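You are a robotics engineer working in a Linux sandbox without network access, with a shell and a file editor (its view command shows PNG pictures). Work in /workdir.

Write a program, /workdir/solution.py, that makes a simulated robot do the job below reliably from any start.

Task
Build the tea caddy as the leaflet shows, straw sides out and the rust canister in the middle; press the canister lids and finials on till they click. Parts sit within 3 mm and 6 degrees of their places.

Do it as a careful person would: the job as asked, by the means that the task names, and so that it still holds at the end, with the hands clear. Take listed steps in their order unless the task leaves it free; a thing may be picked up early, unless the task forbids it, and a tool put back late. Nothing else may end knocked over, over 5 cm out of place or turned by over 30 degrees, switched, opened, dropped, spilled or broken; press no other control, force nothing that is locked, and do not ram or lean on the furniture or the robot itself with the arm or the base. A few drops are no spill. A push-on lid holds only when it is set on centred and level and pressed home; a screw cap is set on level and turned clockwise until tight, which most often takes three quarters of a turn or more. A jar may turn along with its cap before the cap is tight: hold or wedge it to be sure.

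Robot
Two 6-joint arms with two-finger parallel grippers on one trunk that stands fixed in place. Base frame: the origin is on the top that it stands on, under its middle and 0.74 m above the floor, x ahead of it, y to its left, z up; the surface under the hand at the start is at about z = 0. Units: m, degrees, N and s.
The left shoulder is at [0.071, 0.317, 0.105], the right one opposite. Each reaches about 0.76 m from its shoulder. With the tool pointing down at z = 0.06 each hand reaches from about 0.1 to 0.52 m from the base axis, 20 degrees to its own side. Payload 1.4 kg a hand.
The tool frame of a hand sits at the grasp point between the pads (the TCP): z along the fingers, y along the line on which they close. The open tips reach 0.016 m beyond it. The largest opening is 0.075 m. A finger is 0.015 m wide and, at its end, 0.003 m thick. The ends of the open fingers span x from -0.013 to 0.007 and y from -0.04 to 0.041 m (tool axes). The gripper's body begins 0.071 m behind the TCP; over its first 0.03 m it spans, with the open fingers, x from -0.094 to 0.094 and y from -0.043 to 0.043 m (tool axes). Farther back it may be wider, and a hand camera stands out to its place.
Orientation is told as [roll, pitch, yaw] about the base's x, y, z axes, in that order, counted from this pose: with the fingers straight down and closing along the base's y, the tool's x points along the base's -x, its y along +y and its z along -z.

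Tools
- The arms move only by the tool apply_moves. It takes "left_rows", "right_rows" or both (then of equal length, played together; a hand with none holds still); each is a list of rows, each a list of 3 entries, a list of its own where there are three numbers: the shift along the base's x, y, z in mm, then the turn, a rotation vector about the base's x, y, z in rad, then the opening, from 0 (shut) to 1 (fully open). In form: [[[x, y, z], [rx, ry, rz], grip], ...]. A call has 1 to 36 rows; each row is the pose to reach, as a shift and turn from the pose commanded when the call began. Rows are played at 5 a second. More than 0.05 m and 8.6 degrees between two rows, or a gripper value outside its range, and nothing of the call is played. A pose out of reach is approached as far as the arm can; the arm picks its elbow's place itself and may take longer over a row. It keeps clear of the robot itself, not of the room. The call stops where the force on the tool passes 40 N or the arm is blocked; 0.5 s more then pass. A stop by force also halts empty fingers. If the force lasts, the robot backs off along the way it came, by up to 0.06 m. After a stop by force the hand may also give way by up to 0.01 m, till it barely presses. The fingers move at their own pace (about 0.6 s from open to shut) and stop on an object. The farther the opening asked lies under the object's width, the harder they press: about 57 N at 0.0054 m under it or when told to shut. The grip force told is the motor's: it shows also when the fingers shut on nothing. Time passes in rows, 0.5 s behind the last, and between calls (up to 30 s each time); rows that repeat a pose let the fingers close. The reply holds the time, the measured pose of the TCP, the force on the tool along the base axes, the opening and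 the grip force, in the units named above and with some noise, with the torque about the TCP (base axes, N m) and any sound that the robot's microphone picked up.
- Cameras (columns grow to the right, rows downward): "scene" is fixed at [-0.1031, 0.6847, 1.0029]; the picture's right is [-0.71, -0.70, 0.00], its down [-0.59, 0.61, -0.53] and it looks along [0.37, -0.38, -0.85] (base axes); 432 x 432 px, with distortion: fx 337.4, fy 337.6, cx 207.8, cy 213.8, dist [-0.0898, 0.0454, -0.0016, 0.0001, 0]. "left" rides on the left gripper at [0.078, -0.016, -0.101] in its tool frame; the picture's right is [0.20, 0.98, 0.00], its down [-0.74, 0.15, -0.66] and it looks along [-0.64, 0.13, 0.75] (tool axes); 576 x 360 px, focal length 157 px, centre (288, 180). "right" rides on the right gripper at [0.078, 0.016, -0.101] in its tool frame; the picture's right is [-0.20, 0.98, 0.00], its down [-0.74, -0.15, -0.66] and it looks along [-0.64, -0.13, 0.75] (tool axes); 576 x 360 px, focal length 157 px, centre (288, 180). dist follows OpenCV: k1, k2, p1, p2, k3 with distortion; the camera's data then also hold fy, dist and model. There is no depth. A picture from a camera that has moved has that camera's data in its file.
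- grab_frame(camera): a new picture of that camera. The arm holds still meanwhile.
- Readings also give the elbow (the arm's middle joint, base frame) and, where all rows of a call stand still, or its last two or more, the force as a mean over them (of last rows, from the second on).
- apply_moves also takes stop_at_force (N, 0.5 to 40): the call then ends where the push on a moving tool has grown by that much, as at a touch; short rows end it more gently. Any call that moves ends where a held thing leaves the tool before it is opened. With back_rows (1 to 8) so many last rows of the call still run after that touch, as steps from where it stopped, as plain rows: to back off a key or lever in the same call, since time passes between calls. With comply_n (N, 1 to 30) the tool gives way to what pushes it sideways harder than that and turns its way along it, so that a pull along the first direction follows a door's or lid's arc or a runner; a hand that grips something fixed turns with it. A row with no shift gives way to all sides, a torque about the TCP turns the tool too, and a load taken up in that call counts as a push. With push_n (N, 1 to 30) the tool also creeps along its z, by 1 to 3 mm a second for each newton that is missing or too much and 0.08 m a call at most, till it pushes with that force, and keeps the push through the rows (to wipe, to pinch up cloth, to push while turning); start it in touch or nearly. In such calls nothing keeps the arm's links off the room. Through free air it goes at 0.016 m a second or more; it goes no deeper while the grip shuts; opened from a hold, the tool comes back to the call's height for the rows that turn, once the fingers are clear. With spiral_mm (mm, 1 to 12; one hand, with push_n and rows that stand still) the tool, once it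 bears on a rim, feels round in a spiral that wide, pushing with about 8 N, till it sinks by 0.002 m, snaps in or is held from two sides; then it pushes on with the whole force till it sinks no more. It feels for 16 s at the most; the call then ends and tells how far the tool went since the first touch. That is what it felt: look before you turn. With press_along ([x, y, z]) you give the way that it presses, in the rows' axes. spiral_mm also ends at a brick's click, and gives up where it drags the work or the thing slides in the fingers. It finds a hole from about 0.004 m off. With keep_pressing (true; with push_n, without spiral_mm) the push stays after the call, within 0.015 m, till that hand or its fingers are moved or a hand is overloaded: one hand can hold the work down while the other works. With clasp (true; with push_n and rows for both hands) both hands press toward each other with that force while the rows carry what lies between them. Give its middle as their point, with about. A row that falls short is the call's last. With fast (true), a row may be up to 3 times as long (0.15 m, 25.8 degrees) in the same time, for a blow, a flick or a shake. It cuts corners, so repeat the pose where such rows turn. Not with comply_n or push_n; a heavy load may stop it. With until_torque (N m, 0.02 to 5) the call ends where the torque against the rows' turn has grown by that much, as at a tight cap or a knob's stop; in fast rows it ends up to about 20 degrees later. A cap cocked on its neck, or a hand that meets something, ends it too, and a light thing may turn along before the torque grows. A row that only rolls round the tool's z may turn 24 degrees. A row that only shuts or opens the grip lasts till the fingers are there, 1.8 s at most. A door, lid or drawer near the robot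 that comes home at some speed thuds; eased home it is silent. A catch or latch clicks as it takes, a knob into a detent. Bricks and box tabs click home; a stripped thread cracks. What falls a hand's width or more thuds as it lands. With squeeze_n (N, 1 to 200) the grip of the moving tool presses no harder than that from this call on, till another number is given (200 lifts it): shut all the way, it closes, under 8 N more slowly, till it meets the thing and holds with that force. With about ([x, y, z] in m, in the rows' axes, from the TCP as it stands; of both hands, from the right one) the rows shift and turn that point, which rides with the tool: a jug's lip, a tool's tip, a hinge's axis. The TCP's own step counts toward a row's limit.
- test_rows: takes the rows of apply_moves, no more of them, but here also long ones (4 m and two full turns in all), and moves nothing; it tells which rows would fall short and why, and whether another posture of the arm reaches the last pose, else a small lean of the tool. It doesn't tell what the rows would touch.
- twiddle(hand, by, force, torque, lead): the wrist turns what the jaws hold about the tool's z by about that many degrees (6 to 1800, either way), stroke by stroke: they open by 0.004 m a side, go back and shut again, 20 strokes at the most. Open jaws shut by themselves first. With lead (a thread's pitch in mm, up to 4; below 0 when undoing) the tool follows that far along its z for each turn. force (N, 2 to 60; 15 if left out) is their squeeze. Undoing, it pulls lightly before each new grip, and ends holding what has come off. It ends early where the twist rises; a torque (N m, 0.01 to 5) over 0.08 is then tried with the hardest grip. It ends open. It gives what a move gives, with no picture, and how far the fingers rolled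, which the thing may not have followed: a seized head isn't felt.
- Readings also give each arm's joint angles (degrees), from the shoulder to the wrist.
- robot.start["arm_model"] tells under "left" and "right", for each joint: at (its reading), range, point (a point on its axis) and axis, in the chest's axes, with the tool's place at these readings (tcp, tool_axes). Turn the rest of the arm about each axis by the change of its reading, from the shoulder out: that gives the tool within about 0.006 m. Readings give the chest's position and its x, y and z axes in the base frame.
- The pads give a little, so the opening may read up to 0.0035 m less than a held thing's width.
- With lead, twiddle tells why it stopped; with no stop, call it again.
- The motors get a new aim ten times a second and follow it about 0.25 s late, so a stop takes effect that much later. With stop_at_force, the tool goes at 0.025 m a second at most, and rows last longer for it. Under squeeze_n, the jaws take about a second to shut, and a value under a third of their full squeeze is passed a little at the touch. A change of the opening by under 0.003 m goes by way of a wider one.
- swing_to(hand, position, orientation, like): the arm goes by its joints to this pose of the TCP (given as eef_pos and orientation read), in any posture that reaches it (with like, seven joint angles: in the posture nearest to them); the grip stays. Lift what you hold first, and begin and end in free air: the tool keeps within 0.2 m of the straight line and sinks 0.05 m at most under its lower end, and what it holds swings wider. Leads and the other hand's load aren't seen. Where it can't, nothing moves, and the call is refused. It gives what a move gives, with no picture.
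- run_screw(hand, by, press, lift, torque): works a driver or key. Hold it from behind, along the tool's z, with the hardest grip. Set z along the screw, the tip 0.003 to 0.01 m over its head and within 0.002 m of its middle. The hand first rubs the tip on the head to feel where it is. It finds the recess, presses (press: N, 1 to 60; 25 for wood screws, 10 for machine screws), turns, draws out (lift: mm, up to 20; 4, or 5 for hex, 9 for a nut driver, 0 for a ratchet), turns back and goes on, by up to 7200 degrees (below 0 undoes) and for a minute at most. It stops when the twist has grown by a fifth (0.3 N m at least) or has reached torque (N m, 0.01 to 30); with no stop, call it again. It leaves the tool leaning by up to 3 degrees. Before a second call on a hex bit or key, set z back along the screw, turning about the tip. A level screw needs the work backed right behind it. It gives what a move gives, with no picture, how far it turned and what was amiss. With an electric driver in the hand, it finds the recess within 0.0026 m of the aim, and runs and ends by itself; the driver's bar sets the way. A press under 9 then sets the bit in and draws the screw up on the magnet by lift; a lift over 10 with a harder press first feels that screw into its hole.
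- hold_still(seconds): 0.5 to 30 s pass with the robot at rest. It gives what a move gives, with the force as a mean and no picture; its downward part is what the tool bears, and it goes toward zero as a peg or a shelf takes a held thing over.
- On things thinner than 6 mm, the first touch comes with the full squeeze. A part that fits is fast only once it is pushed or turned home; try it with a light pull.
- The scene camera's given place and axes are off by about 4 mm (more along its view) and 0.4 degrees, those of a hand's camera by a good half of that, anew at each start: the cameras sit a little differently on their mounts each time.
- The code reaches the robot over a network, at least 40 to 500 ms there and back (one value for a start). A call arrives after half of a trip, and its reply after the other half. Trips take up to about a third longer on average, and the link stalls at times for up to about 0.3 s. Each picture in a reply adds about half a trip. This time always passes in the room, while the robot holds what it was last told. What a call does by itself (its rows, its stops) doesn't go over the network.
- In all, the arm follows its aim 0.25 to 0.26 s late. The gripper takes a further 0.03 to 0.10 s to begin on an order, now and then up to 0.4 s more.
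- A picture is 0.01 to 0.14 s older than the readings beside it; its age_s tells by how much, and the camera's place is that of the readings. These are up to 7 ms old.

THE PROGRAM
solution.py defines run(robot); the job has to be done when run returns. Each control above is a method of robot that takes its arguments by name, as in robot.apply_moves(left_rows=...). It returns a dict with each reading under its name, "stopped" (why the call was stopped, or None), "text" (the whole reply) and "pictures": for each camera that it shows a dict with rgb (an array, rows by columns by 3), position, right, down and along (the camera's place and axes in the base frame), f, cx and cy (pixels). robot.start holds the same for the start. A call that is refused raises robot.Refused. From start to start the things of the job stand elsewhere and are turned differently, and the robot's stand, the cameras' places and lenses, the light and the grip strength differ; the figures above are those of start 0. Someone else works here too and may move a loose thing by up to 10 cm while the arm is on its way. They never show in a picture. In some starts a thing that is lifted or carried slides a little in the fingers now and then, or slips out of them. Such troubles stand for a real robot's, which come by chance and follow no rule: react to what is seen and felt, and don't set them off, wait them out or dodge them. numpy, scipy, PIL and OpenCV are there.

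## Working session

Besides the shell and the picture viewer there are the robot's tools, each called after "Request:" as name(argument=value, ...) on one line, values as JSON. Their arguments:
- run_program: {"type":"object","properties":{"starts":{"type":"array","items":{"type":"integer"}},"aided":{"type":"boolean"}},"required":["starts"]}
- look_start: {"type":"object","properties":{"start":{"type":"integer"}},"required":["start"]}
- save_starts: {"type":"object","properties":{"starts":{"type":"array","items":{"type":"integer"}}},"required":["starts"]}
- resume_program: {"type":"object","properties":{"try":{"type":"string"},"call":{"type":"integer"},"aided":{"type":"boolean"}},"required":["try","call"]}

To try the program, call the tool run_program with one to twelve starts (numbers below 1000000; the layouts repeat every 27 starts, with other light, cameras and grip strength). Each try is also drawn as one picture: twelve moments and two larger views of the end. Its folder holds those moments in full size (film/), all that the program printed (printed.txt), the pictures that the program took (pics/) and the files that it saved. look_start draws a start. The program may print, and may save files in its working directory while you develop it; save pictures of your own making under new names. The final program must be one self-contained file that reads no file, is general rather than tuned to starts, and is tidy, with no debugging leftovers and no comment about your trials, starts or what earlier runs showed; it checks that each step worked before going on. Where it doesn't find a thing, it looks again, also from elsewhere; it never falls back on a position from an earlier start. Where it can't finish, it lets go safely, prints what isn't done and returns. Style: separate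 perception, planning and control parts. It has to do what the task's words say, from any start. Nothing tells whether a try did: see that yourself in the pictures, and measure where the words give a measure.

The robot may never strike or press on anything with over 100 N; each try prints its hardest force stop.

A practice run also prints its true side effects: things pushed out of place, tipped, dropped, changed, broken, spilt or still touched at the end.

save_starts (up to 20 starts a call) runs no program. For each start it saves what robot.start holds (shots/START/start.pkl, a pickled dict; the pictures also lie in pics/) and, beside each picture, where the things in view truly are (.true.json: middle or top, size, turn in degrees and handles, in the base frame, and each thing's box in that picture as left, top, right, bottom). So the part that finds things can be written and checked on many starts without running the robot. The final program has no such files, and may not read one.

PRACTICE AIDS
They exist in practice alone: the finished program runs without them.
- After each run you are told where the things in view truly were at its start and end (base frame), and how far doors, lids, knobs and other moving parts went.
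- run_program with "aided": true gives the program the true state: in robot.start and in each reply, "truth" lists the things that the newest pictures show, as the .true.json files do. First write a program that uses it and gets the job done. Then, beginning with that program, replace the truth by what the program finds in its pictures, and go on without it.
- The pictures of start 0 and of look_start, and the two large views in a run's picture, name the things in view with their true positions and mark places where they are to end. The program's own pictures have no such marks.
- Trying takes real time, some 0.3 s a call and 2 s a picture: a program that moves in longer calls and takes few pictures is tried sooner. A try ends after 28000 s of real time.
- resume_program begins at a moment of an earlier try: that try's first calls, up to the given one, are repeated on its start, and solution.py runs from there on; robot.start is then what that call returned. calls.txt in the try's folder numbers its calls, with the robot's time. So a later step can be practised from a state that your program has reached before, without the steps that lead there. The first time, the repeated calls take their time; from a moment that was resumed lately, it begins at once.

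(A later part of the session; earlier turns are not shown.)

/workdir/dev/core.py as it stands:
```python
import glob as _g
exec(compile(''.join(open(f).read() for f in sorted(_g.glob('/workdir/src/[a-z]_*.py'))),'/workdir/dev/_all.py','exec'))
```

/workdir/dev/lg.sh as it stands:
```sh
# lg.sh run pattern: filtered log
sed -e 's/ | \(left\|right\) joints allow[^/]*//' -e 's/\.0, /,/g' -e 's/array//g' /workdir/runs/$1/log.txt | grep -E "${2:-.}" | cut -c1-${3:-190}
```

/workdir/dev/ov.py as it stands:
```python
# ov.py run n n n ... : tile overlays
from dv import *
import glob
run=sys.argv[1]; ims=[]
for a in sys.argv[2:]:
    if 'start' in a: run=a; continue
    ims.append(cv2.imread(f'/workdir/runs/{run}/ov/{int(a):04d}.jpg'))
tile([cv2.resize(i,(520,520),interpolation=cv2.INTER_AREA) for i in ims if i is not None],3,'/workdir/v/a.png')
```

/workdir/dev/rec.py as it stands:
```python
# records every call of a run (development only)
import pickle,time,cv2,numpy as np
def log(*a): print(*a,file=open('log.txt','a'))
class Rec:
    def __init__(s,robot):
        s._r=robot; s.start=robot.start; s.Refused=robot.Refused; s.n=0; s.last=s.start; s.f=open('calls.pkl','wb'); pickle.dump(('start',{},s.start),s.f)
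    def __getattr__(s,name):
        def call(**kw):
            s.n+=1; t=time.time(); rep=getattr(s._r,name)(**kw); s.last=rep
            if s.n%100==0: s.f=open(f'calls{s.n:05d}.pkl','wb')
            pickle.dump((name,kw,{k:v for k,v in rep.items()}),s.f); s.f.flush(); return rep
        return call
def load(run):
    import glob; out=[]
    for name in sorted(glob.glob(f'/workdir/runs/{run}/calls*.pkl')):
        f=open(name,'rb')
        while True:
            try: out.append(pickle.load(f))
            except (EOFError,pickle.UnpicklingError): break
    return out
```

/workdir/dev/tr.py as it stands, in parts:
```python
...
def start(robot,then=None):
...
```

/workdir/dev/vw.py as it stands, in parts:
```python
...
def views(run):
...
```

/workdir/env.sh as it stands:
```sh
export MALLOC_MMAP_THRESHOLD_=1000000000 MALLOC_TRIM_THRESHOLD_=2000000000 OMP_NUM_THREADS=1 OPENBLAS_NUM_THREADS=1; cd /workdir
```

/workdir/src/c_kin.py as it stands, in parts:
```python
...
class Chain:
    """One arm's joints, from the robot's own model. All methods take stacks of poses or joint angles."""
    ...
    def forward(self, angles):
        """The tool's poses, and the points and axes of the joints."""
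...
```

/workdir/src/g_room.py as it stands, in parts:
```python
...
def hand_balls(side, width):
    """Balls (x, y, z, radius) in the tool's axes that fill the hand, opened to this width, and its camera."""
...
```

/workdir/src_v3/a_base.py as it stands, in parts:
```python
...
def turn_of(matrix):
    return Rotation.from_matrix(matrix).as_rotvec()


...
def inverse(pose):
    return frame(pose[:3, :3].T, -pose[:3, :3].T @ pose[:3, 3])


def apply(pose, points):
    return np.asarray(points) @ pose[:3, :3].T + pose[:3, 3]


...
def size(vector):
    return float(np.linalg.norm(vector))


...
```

View /workdir/v/a.png

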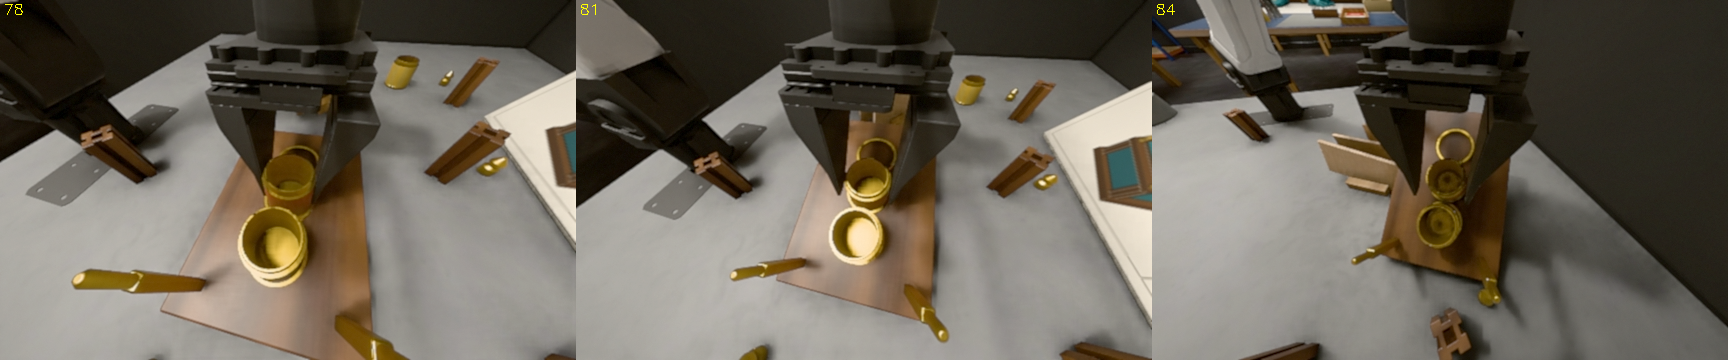

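```bash
cd /workdir; . ./env.sh; cat > dev/t2.py <<'E'
from dv import *
from rec import load
import core
np.set_printoptions(precision=0,suppress=True,linewidth=200)
st=pickle.load(open('/workdir/shots/0/start.pkl','rb'))
CH={s:Chain(st,s) for s in ('left','right')}
def balls(side,q,w):
    t,j,_=(a[0] for a in CH[side].forward(q)); b=hand_balls(side,w)
    L=np.vstack([np.linspace(j[0],j[1],2)]+[np.linspace(j[i],j[i+1],7) for i in (1,2)]+[j[4]])
    return np.vstack([np.c_[L,np.full(len(L),.04)],np.c_[apply(t,b[:,:3]),b[:,3]]])
for run in sys.argv[1:]:
    try: C=load(run)
    except Exception as e: continue
    ok=[]
    for n,(nm,kw,r) in enumerate(C):
        if nm!='apply_moves': continue
        s='left' if 'left_rows' in kw else 'right'; o='right' if s=='left' else 'left'
        q={k:np.radians(r[k+'_joint angles'])[JOINTS] for k in (s,o)}
        A,B=(balls(k,q[k],r[k+'_gripper_width']) for k in (s,o))
        D=np.linalg.norm(A[:,None,:3]-B[:,:3],axis=-1)-A[:,None,3]-B[:,3]; i,j=np.unravel_index(D.argmin(),D.shape)
        if 'other arm' in r['text']: print(run,n,s,'d %.0f'%(D.min()*1000),i,j,A[i]*1000,B[j]*1000,np.degrees(q[s]),np.degrees(q[o]))
        else: ok.append((round(D.min()*1000),n,int(i),int(j)))
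    print(run,'least ok',sorted(ok)[:6])
E
python dev/t2.py 022_start62 022_start72 022_start64 021_start32 019_start32 019_start45 019_start50 019_start56 2>&1 | tail -70; bash dev/lg.sh 022_start62 "move|TROUBLE|halted" 170 | tail -32
```

```text
022_start62 646 right d 34 138 6 [119. 196. 240.  22.] [ 41. 248. 264.  40.] [ 78.  34.  58.  67.  83. -12.] [-70. -25.  60.  85.  90.   0.]
022_start62 647 right d 34 138 6 [119. 196. 240.  22.] [ 41. 248. 264.  40.] [ 78.  34.  58.  67.  83. -12.] [-70. -25.  60.  85.  90.   0.]
022_start62 649 right d 34 138 6 [118. 196. 240.  22.] [ 41. 248. 264.  40.] [ 78.  34.  58.  66.  83. -12.] [-70. -25.  60.  85.  90.   0.]
022_start62 650 right d 34 138 6 [118. 196. 240.  22.] [ 41. 248. 264.  40.] [ 78.  34.  58.  66.  83. -12.] [-70. -25.  60.  85.  90.   0.]
022_start62 651 right d 34 138 6 [118. 196. 240.  22.] [ 41. 248. 264.  40.] [ 78.  34.  58.  66.  83. -12.] [-70. -25.  60.  85.  90.   0.]
022_start62 652 right d 34 138 6 [118. 196. 240.  22.] [ 41. 248. 264.  40.] [ 78.  34.  58.  66.  83. -12.] [-70. -25.  60.  85.  90.   0.]
022_start62 653 right d 34 138 6 [118. 196. 240.  22.] [ 41. 248. 264.  40.] [ 78.  34.  58.  66.  83. -12.] [-70. -25.  60.  85.  90.   0.]
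022_start62 654 right d 34 138 6 [118. 196. 240.  22.] [ 42. 248. 264.  40.] [ 78.  34.  58.  67.  83. -13.] [-70. -25.  60.  85.  90.   0.]
022_start62 655 right d 34 138 6 [118. 196. 239.  22.] [ 41. 248. 264.  40.] [ 78.  34.  58.  67.  83. -13.] [-70. -25.  60.  85.  90.   0.]
022_start62 656 right d 34 138 6 [117. 195. 240.  22.] [ 41. 248. 264.  40.] [ 78.  34.  58.  67.  83. -13.] [-70. -25.  60.  85.  90.   0.]
022_start62 657 right d 33 138 6 [117. 195. 240.  22.] [ 41. 248. 264.  40.] [ 78.  34.  58.  67.  83. -13.] [-70. -25.  60.  85.  90.   0.]
022_start62 658 right d 33 138 6 [117. 195. 240.  22.] [ 41. 248. 264.  40.] [ 78.  34.  58.  67.  83. -13.] [-70. -25.  60.  85.  90.   0.]
022_start62 659 right d 33 138 6 [117. 195. 240.  22.] [ 41. 248. 264.  40.] [ 78.  34.  58.  67.  83. -13.] [-70. -25.  60.  85.  90.   0.]
022_start62 660 right d 33 138 6 [117. 195. 240.  22.] [ 41. 248. 264.  40.] [ 78.  34.  58.  67.  83. -13.] [-70. -25.  60.  85.  90.   0.]
022_start62 661 right d 33 138 6 [117. 195. 240.  22.] [ 41. 248. 264.  40.] [ 78.  34.  58.  67.  83. -13.] [-70. -25.  60.  85.  90.   0.]
022_start62 662 right d 33 138 6 [117. 195. 240.  22.] [ 41. 248. 264.  40.] [ 78.  34.  58.  67.  83. -13.] [-70. -25.  60.  85.  90.   0.]
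022_start62 663 right d 33 138 6 [117. 195. 240.  22.] [ 41. 248. 264.  40.] [ 78.  34.  58.  67.  83. -13.] [-70. -25.  60.  85.  90.   0.]
022_start62 664 right d 33 138 6 [117. 195. 240.  22.] [ 41. 248. 264.  40.] [ 78.  34.  58.  67.  83. -13.] [-70. -25.  60.  85.  90.   0.]
022_start62 665 right d 33 138 6 [117. 195. 240.  22.] [ 41. 248. 264.  40.] [ 78.  34.  58.  67.  83. -13.] [-70. -25.  60.  85.  90.   0.]
022_start62 671 right d 24 138 6 [ 99. 191. 234.  22.] [ 42. 249. 265.  40.] [ 80.  31.  65.  62.  83. -14.] [-70. -25.  60.  85.  90.   0.]
022_start62 678 right d 21 138 6 [ 88. 190. 227.  22.] [ 41. 248. 264.  40.] [ 81.  29.  70.  57.  83. -14.] [-70. -25.  60.  85.  90.   0.]
022_start62 680 right d 21 138 6 [ 88. 190. 227.  22.] [ 41. 248. 264.  40.] [ 81.  29.  70.  57.  83. -14.] [-70. -25.  60.  85.  90.   0.]
022_start62 681 right d 21 138 6 [ 88. 190. 228.  22.] [ 41. 248. 264.  40.] [ 81.  29.  70.  57.  83. -14.] [-70. -25.  60.  85.  90.   0.]
022_start62 682 right d 21 138 6 [ 88. 190. 228.  22.] [ 41. 248. 264.  40.] [ 81.  29.  70.  57.  83. -14.] [-70. -25.  60.  85.  90.   0.]
022_start62 683 right d 21 138 6 [ 88. 190. 228.  22.] [ 41. 248. 264.  40.] [ 81.  29.  70.  57.  83. -14.] [-70. -25.  60.  85.  90.   0.]
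022_start62 684 right d 21 138 6 [ 88. 190. 228.  22.] [ 41. 248. 264.  40.] [ 81.  29.  70.  57.  83. -14.] [-70. -25.  60.  85.  90.   0.]
022_start62 least ok [(18, 675, 138, 6), (19, 674, 138, 6), (19, 676, 138, 6), (19, 677, 138, 6), (20, 673, 138, 6), (23, 672, 138, 6)]
022_start72 247 left d 36 16 8 [ 128. -157.  324.   40.] [  28. -211.  343.   40.] [ 82.  31.  60.  73.  88. -46.] [-70. -26.  60.  85.  90.  -0.]
022_start72 250 left d 35 16 8 [ 128. -157.  324.   40.] [  28. -211.  343.   40.] [ 82.  31.  60.  73.  88. -46.] [-70. -26.  60.  85.  90.  -0.]
022_start72 295 left d 29 135 6 [  75. -168.  237.   22.] [  42. -248.  264.   40.] [ 80.  36.  52.  78.  82. -34.] [-70. -25.  60.  85.  90.  -0.]
022_start72 least ok [(27, 203, 139, 3), (28, 205, 139, 3), (29, 296, 135, 6), (30, 201, 139, 4), (35, 199, 143, 5), (35, 206, 139, 3)]
022_start64 least ok [(136, 233, 138, 5), (136, 234, 138, 5), (137, 685, 16, 8), (138, 222, 153, 7), (138, 686, 16, 8), (139, 236, 138, 3)]
021_start32 least ok [(112, 64, 16, 6), (113, 72, 150, 4), (117, 66, 16, 5), (120, 67, 16, 5), (120, 69, 16, 5), (120, 71, 16, 5)]
019_start32 least ok [(214, 620, 153, 6), (218, 628, 153, 5), (221, 25, 16, 8), (224, 622, 153, 5), (225, 623, 153, 4), (226, 625, 153, 4)]
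019_start45 least ok [(29, 199, 147, 4), (29, 201, 147, 4), (29, 202, 147, 4), (29, 203, 147, 4), (29, 204, 147, 4), (29, 205, 147, 4)]
019_start50 least ok [(38, 342, 139, 3), (39, 340, 139, 3), (39, 344, 139, 1), (41, 338, 143, 5), (44, 337, 143, 5), (45, 345, 139, 1)]
019_start56 least ok [(73, 133, 135, 3), (74, 136, 135, 1), (74, 138, 135, 1), (75, 135, 135, 3), (80, 131, 139, 5), (80, 140, 135, 1)]
646 halted None  row 2 (row 2: the arm would meet the other arm; short by 0.016 m and 2.0 degrees)
647 halted None  row 1 (row 1: the arm would meet the other arm; short by 0.004 m and 1.0 degrees)
649 halted None  row 1 (row 1: the arm would meet the other arm; short by 0.006 m and 1.0 degrees)
650 halted None  row 1 (row 1: the arm would meet the other arm; short by 0.005 m and 1.0 degrees)
651 halted None  row 1 (row 1: the arm would meet the other arm; short by 0.004 m and 1.0 degrees)
652 halted None  row 1 (row 1: the arm would meet the other arm; short by 0.005 m and 1.0 degrees)
653 halted None  row 2 (row 2: the arm would meet the other arm; short by 0.004 m and 1.0 degrees)
653 TROUBLE the right arm was stopped
654 halted None  row 2 (row 2: the arm would meet the other arm; short by 0.017 m and 0.0 degrees)
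655 halted None  row 1 (row 1: the arm would meet the other arm; short by 0.019 m and 1.0 degrees)
655 TROUBLE the right arm was stopped on its way
656 halted None  row 2 (row 2: the arm would meet the other arm; short by 0.017 m and 0.0 degrees)
657 halted None  row 1 (row 1: the arm would meet the other arm; short by 0.018 m and 1.0 degrees)
657 TROUBLE the right arm was stopped on its way
658 halted None  row 1 (row 1: the arm would meet the other arm; short by 0.019 m and 0.0 degrees)
659 halted None  row 1 (row 1: the arm would meet the other arm; short by 0.019 m and 0.0 degrees)
659 TROUBLE the right arm was stopped on its way
660 halted None  row 1 (row 1: the arm would meet the other arm; short by 0.019 m and 0.0 degrees)
661 halted None  row 1 (row 1: the arm would meet the other arm; short by 0.018 m and 0.0 degrees)
661 TROUBLE the right arm was stopped on its way
662 halted None  row 1 (row 1: the arm would meet the other arm; short by 0.02 m and 0.0 degrees)
663 halted None  row 1 (row 1: the arm would meet the other arm; short by 0.018 m and 0.0 degrees)
663 TROUBLE the right arm was stopped on its way
664 halted None  row 1 (row 1: the arm would meet the other arm; short by 0.019 m and 0.0 degrees)
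665 halted None  row 1 (row 1: the arm would meet the other arm; short by 0.018 m and 0.0 degrees)
671 halted None  row 1 (row 1: the arm would meet the other arm; short by 0.004 m and 0.0 degrees)
678 halted None  row 2 (row 2: the arm would meet the other arm; short by 0.007 m and 0.0 degrees)
680 halted None  row 1 (row 1: the arm would meet the other arm; short by 0.013 m and 0.0 degrees)
681 halted None  row 1 (row 1: the arm would meet the other arm; short by 0.026 m and 1.0 degrees)
682 halted None  row 1 (row 1: the arm would meet the other arm; short by 0.031 m and 1.0 degrees)
683 halted None  row 1 (row 1: the arm would meet the other arm; short by 0.03 m and 1.0 degrees)
684 halted None  row 1 (row 1: the arm would meet the other arm; short by 0.03 m and 1.0 degrees)
```

```bash
cd /workdir; . ./env.sh; bash dev/lg.sh 022_start62 . 200 | awk '/^== checkpoint 41[0-9]/{f=1} f{print} /^== checkpoint 4[89][0-9]/{exit}' | grep -v -E "entry2|opened|press" | head -70; python dev/ov.py 022_start62 $(ls runs/022_start62/ov | sed 's/.jpg//' | awk '$1>=426 && $1<=465 {print $1+0}')
```

```text
== checkpoint 416 t=625 cpu=121 real=911
move ('left', 'short panel', ([270,358,  5.0]), 'to', ([305,165, 18.0]), '', 'cost 1.1 lean 5')
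419 above     err [0.0 0.0 0.0 0.0 0.0 0.0] F [-1 -1 -1] w 19.1 seen True 0.86/0.76/0/n107
421 take      err [-1.7  0.5 -0.7 -0.1  0.2  0.1] F [0 1 1] w 19.1 seen True 0.83/0.71/0/n126
423 take0     err [ 0.1  0.3  3.4 -0.1  0.1  0.2] F [0 1 0] w 19.1 seen True 0.82/0.66/0/n144
426 gripped   err [ 0.2  0.2 -0.3 -0.0  0.0  0.1] F [1 0 0] w 4.2
429 lifted    err [0.0 0.0 0.0 0.0 0.0 0.0] F [ 0  0 -1] w 4.2 seen True 0.65/0.50/1/n108 Sin [ 4.6  0.1 57.0] sd [0.4 0.9 0.8] pl None
431 slipped? False
431 slipped? False
431 above     err [0.0 0.0 0.0 0.0 0.0 0.0] F [0 1 0] w 4.1 seen False 0.51/0.39/4/n88 Sin [ 4.6  0.1 57.0] sd [0.6 1.1 1.1] pl True miss post,post,golden canister,teal canister,rust canister,short pa
434 slipped? False
434 slipped? True
434 entry     err [  8.1 -21.2   6.8 -16.1  -5.3  -0.5] F [ 2 -1  0] w 4.1 seen True 0.56/0.45/8/n62 Sin [-17.7  -0.6  52.9] sd [1.3 2.3 2.5] pl True miss post,post,golden canister,teal canister,rust 
434 TROUBLE out of the left arm's reach
437 above     err [0.0 0.0 0.0 0.0 0.0 0.0] F [-1  0  0] w 4.1 seen True 0.70/0.57/1/n43 Sin [-19.3  -0.3  52.2] sd [2.1 0.4 2.2] pl True miss canister lid,post,golden canister
442 seated    err [ 1.2 -0.2 10.5  0.0 -1.6 -0.1] F [6 0 4] w 4.1 seen True 0.71/0.53/0/n42 Sin [-20.0  -0.3  52.4] sd [2.0 0.4 2.1] pl True miss canister lid,post,golden canister
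445 left      err [0.0 0.0 0.0 0.0 0.0 0.0] F [ 0  0 -1] w 11.9 seen True 0.62/0.41/1/n61 miss canister lid,post,golden canister
445 off seat [ 1.1 -0.3 10.4  0.5 -1.8  0.9]
== checkpoint 445 t=667 cpu=129 real=969
move ('left', 'short panel', ([341,280,  0.0]), 'to', ([305,165, 18.0]), '', 'cost 1.7 lean 5')
448 above     err [0.0 0.0 0.0 0.0 0.0 0.0] F [2 0 0] w 19.0 seen True 0.75/0.53/15/n110 miss canister lid,post
450 take      err [ 0.4 -0.5 -1.5  0.0 -0.0 -0.0] F [2 0 0] w 19.0 seen True 0.79/0.53/0/n154 miss canister lid
452 take0     err [-2.0 -0.4  1.0  0.2  0.1 -0.1] F [0 0 0] w 19.0 seen True 0.71/0.50/0/n178 miss canister lid
454 gripped   err [ 0.4 -0.3 -1.4  0.0  0.2 -0.1] F [-2 -1  0] w 4.1
457 lifted    err [0.0 0.0 0.0 0.0 0.0 0.0] F [ 0  0 -2] w 4.1 seen True 0.66/0.46/2/n111 Sin [ 4.0 -0.2 55.7] sd [0.7 0.3 0.8] pl True miss canister lid
459 slipped? False
459 slipped? False
459 above     err [0.0 0.0 0.0 0.0 0.0 0.0] F [-2  0 -2] w 4.1 seen False 0.48/0.36/4/n93 Sin [ 4.0 -0.2 55.7] sd [0.5 0.9 1.1] pl True miss post,golden canister,teal canister,rust canister,short pane
462 slipped? False
462 slipped? False
462 entry     err [ 0.3 -0.0  0.2  0.1 -0.2 -0.1] F [-2  1 -1] w 4.1 seen False 0.56/0.38/7/n59 Sin [ 4.0 -0.2 55.7] sd [0.6 1.1 1.4] pl True miss post,golden canister,teal canister,rust canister,shor
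463 down 59.5 err [ 0.6 -0.6 -5.6 -0.2  0.2  0.1] F [ 1 -1  1] w 4.1
464 down 3    err [ 0.9 -0.8  3.0 -0.2 -0.1  0.5] F [2 0 2] w 4.1
465 down -2   err [ 0.6 -0.8 -0.3 -0.0  0.1  0.1] F [1 0 4] w 4.1
467 seated    err [ 1.3 -0.1 -0.1 -0.1 -0.1  0.2] F [-1  1  0] w 4.1 seen True 0.90/0.62/0/n30 Sin [ 4.0 -0.1 55.7] sd [0.6 1.3 1.2] pl True miss canister lid,canister lid,post,teal canister,rust cani
470 left      err [0.0 0.0 0.0 0.0 0.0 0.0] F [ 0 -1 -2] w 12.1 seen True 0.86/0.65/1/n51 miss post,teal canister,rust canister,long panel
470 off seat [ 1.0  0.0  0.1 -1.0 -0.1  0.6]
== checkpoint 470 t=699 cpu=135 real=1019
move ('left', 'short panel', ([311,360,  5.0]), 'to', ([155,110, 18.0]), '', 'cost 2.1 lean 5')
473 above     err [0.0 0.0 0.0 0.0 0.0 0.0] F [ 1 -1  0] w 19.3 seen True 0.60/0.39/0/n107
475 take      err [ 1.1  0.4 -0.7 -0.1  0.1 -0.3] F [1 1 1] w 19.3 seen True 0.53/0.41/0/n126
477 take0     err [ 0.5  0.5  2.9 -0.1  0.1 -0.1] F [0 0 2] w 19.3 seen True 0.56/0.39/0/n145
480 gripped   err [-0.4 -0.2  0.1 -0.2  0.1 -0.1] F [-1  0  0] w 4.0
483 lifted    err [0.0 0.0 0.0 0.0 0.0 0.0] F [-2 -1 -3] w 4.0 seen True 0.52/0.25/1/n109 Sin [ 4.6 -0.1 57.1] sd [0.4 1.0 0.8] pl True
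485 above     err [0.0 0.0 0.0 0.0 0.0 0.0] F [-1  1  0] w 4.0 seen True 0.67/0.36/0/n108 Sin [ 4.6 -0.3 57.5] sd [0.6 1.0 0.9] pl True miss post,teal canister,long panel
488 entry     err [-0.8 -0.6  1.0  0.0 -0.2 -0.1] F [ 0 -1  0] w 4.0 seen True 0.60/0.39/0/n109 Sin [ 4.7 -0.3 57.7] sd [0.6 1.1 1.0] pl True miss post,teal canister
493 down 59.5 err [ 0.4 -1.1 -2.2 -0.4 -0.1  0.2] F [ 1 -2  3] w 4.0
495 stuck     err [ 0.4 -0.7 -2.5 -0.2  0.0  0.1] F [0 1 2] w 4.0 seen True 0.60/0.34/0/n115 Sin [ 4.8 -0.3 57.9] sd [0.6 1.1 1.0] pl True miss post,teal canister
498 entry     err [ 0.0  0.4  0.5 -0.0  0.1 -0.0] F [ 1 -1  0] w 4.0 seen True 0.57/0.37/0/n115 in [ 4.8 -0.3 57.9] sd [0.5 1.0 1.0] pl True miss post,teal canister
499 down 59.5 err [ 0.5 -0.7 -3.0 -0.4 -0.1  0.0] F [1 0 2] w 4.0
500 down 3    err [ 0.1 -0.7  3.0 -0.1  0.0  0.1] F [0 0 1] w 4.0
501 down -2   err [ 0.2 -0.8 -1.4 -0.0  0.0  0.1] F [0 0 3] w 4.0
503 seated    err [ 0.3 -0.5 -0.8 -0.0 -0.1  0.2] F [0 1 1] w 4.0 seen True 0.56/0.25/0/n50 Sin [ 4.6 -0.2 57.5] sd [0.6 1.2 1.1] pl True miss canister lid,canister lid,post,teal canister,rust caniste
506 left      err [0.0 0.0 0.0 0.0 0.0 0.0] F [ 0  0 -2] w 12.1 seen True 0.52/0.34/1/n75 miss post,teal canister
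506 off seat [ 0.4 -0.3 -0.8 -1.0 -0.2  0.8]
== checkpoint 506 t=744 cpu=143 real=1088
move ('left', 'collar', ([ 265,-135,  -1.0]), 'to', ([230,138, 78.0]), '', 'cost 0.8 lean 10')
509 above     err [0.0 0.0 0.0 0.0 0.0 0.0] F [ 0 -2  1] w 40.2 seen True 0.94/0.86/3/n370
511 take      err [ 0.5  2.2 -2.7  0.4 -0.0 -0.1] F [ 1 -3  1] w 40.2 seen True 0.93/0.80/1/n469
514 take0     err [ 1.0  0.2  2.7 -0.4 -0.3 -0.1] F [1 0 1] w 40.2 seen True 0.92/0.70/1/n584
516 gripped   err [ 0.2  0.2  1.8 -0.3 -0.0 -0.2] F [-1  3  0] w 24.9
519 lifted    err [0.0 0.0 0.0 0.0 0.0 0.0] F [ 2 -6  0] w 24.9 seen True 0.78/0.62/1/n502 Sin [ 1.7 50.8 20.7] sd [0.6 0.4 0.5] pl None
520 halted stopped in row 9 (left hand): the held thing left the tool; the commanded pose is now the measured one False
520 TROUBLE the collar is not where it was
528 found again collar at [ 241.1 -133.5    0.7] from [278.6 -61.1]
== checkpoint 528 t=783 cpu=148 real=1129
move ('left', 'collar', ([ 241,-133,   1.0]), 'to', ([230,138, 78.0]), '', 'cost 0.7 lean 10')
533 above     err [0.0 0.0 0.0 0.0 0.0 0.0] F [1 1 0] w 39.8 seen True 0.97/0.93/3/n239
535 take      err [ 3.5  2.9  1.7 -0.1  0.3  0.1] F [-1  3 -1] w 39.8 seen True 0.91/0.81/2/n362
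538 take0     err [ 2.1  0.7  2.9 -0.0  0.3 -0.1] F [ 1 -1  1] w 39.8 seen True 0.85/0.80/2/n404
```

View /workdir/v/a.png

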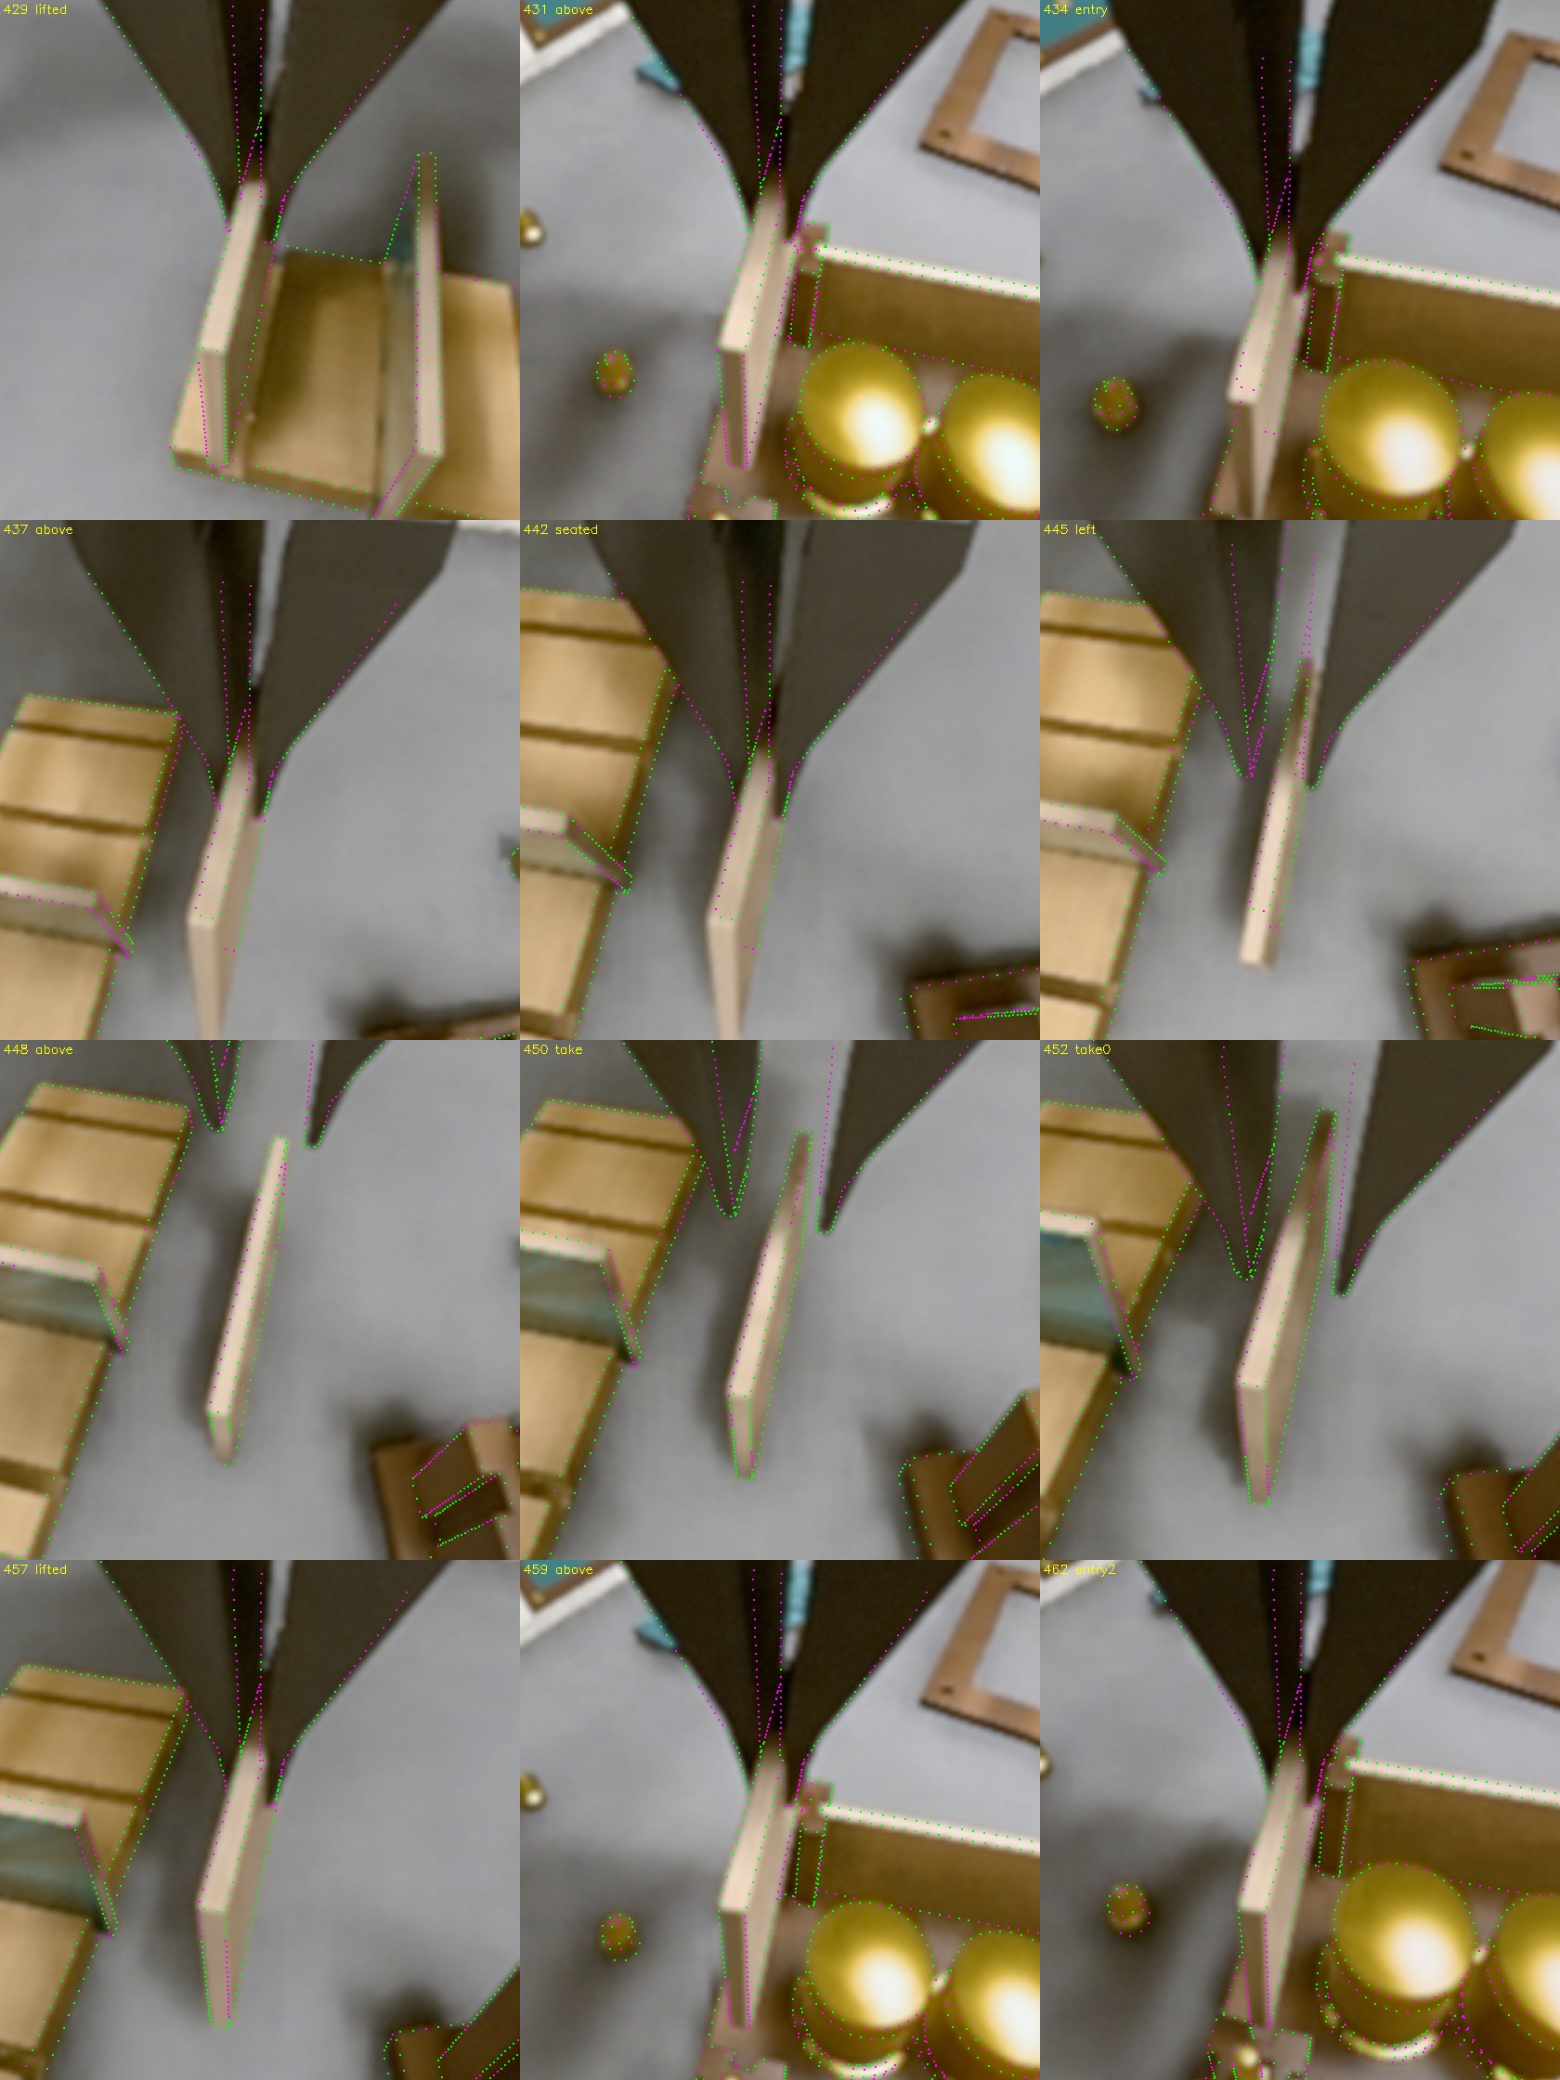

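```bash
cd /workdir; . ./env.sh; grep -l "left the tool" runs/*/log.txt | while read f; do echo $f; grep -B40 "left the tool" $f | grep -E "^move|left the tool" | cut -c1-150 | tail -2; done; cat > dev/t3.py <<'E'
from vw import *
np.set_printoptions(precision=1,suppress=True,linewidth=200)
import sys
for run in sys.argv[1:]:
  f=open(f'/workdir/runs/{run}/views.pkl','rb'); last=None; N=0
  while True:
    try: n,side,camera,hp,w,things=pickle.load(f)
    except EOFError: break
    h=[t for t in things if t[2]]
    if not h: last=None; continue
    loc=inverse(hp)@h[0][1]
    if last is None: N+=1
    if last is not None and last[0]==h[0][0]:
        D=loc@inverse(last[1]); mv=apply(D,(0,0,.006))-(0,0,.006); rot=turn_of(D[:3,:3])/DEG
        if size(mv)>.0025 or abs(rot[1])>3: print(run,n,h[0][0],'shift',mv/MM,'rot',rot,'down',hp[2,:3]*-10)
    last=h[0][0],loc
  print(run,'carries',N)
E
python dev/t3.py $(ls runs/*/views.pkl | cut -d/ -f2)
```

```text
runs/017_start6/log.txt
move ('left', 'long panel', array([406.0, 457.0,   5.0]), 'to', array([365.0, 212.0,  18.0]), '', 'cost 0.7 lean 10')
535 halted stopped in row 12 (left hand): the held thing left the tool; the commanded pose is now the measured one False
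runs/019_start56/log.txt
move ('left', 'collar', array([259.0, -47.0,  -1.0]), 'to', array([231.0, 228.0,  78.0]), '', 'cost 0.5 lean 5')
569 halted stopped in row 21 (left hand): the held thing left the tool; the commanded pose is now the measured one False
runs/022_start62/log.txt
move ('left', 'collar', array([ 265.0, -135.0,   -1.0]), 'to', array([230.0, 138.0,  78.0]), '', 'cost 0.8 lean 10')
520 halted stopped in row 9 (left hand): the held thing left the tool; the commanded pose is now the measured one False
009_start0 carries 9
013_start0 93 golden canister shift [ 2.4  0.1 -0.8] rot [0.0 6.0 0.7] down [-2.6 -0.0  9.7]
013_start0 103 golden canister shift [-2.7  0.1  0.2] rot [ 0.1 -5.3  0.6] down [-1.6 -0.0  9.9]
013_start0 carries 3
013_start1 carries 5
013_start3 carries 5
013_start4 carries 4
014_start0 92 golden canister shift [ 1.4  0.1 -0.7] rot [0.1 6.6 0.0] down [-2.5 -0.0  9.7]
014_start0 99 golden canister shift [ 0.9  0.0 -0.1] rot [-0.1  9.3 -0.0] down [-1.5 -0.0  9.9]
014_start0 107 golden canister shift [-5.0  0.2  2.5] rot [ 0.3 -6.9 -0.0] down [ 0.2 -0.0 10.0]
014_start0 carries 14
014_start3 carries 14
016_start0 carries 11
017_start2 carries 10
017_start5 carries 12
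017_start6 67 rust canister shift [ 2.1 -0.1  3.5] rot [-0.1  0.4  0.0] down [ 4.3 -0.1  9.0]
017_start6 481 post shift [ 0.3 -0.0  4.1] rot [-0.2 -1.5 -0.1] down [ 0.9 -0.0 10.0]
017_start6 carries 14
017_start7 carries 23
017_start9 91 golden canister shift [0.5 0.0 6.2] rot [ 0.0 10.7  0.0] down [-0.1 -0.0 10.0]
017_start9 carries 8
019_start32 69 rust canister shift [ 4.5 -0.0 -3.3] rot [-1.2  5.6 -0.0] down [-0.1 -0.0 10.0]
019_start32 89 rust canister shift [2.4 0.0 2.6] rot [-0.2  7.1  0.0] down [ 0.9  0.2 10.0]
019_start32 148 rust canister shift [-5.7  0.1 -1.3] rot [  0.5 -12.2   0.0] down [2.1 0.2 9.8]
019_start32 153 rust canister shift [ 4.9 -0.1 -4.2] rot [-0.7  5.3 -0.3] down [-0.1  0.1 10.0]
019_start32 183 rust canister shift [ 0.6 -0.1  2.6] rot [ 0.1  3.6 -0.3] down [ 0.7  0.2 10.0]
019_start32 223 rust canister shift [ 1.3 -0.0  0.6] rot [-0.1  3.3  0.1] down [1.5 0.3 9.9]
019_start32 488 rust canister shift [ 4.7 -0.0 -3.8] rot [-0.3  5.0  0.1] down [1.7 0.0 9.8]
019_start32 548 rust canister shift [-5.4 -0.0  4.5] rot [ 0.3 -1.6 -0.3] down [ 2.8 -0.1  9.6]
019_start32 carries 15
019_start45 113 rust canister shift [8.2 0.0 7.9] rot [-0.3  1.0  0.4] down [7.7 0.0 6.3]
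019_start45 carries 6
019_start50 554 post shift [-0.2 -0.0  1.9] rot [  0.2 -10.5  -0.1] down [2.3 0.4 9.7]
019_start50 carries 26
019_start56 carries 17
021_start32 carries 4
022_start62 434 short panel shift [-7.4  0.0 -3.3] rot [  0.9 -16.7   0.5] down [ 0.9  0.0 10.0]
022_start62 carries 21
022_start64 carries 24
022_start65 carries 2
022_start72 carries 27
```

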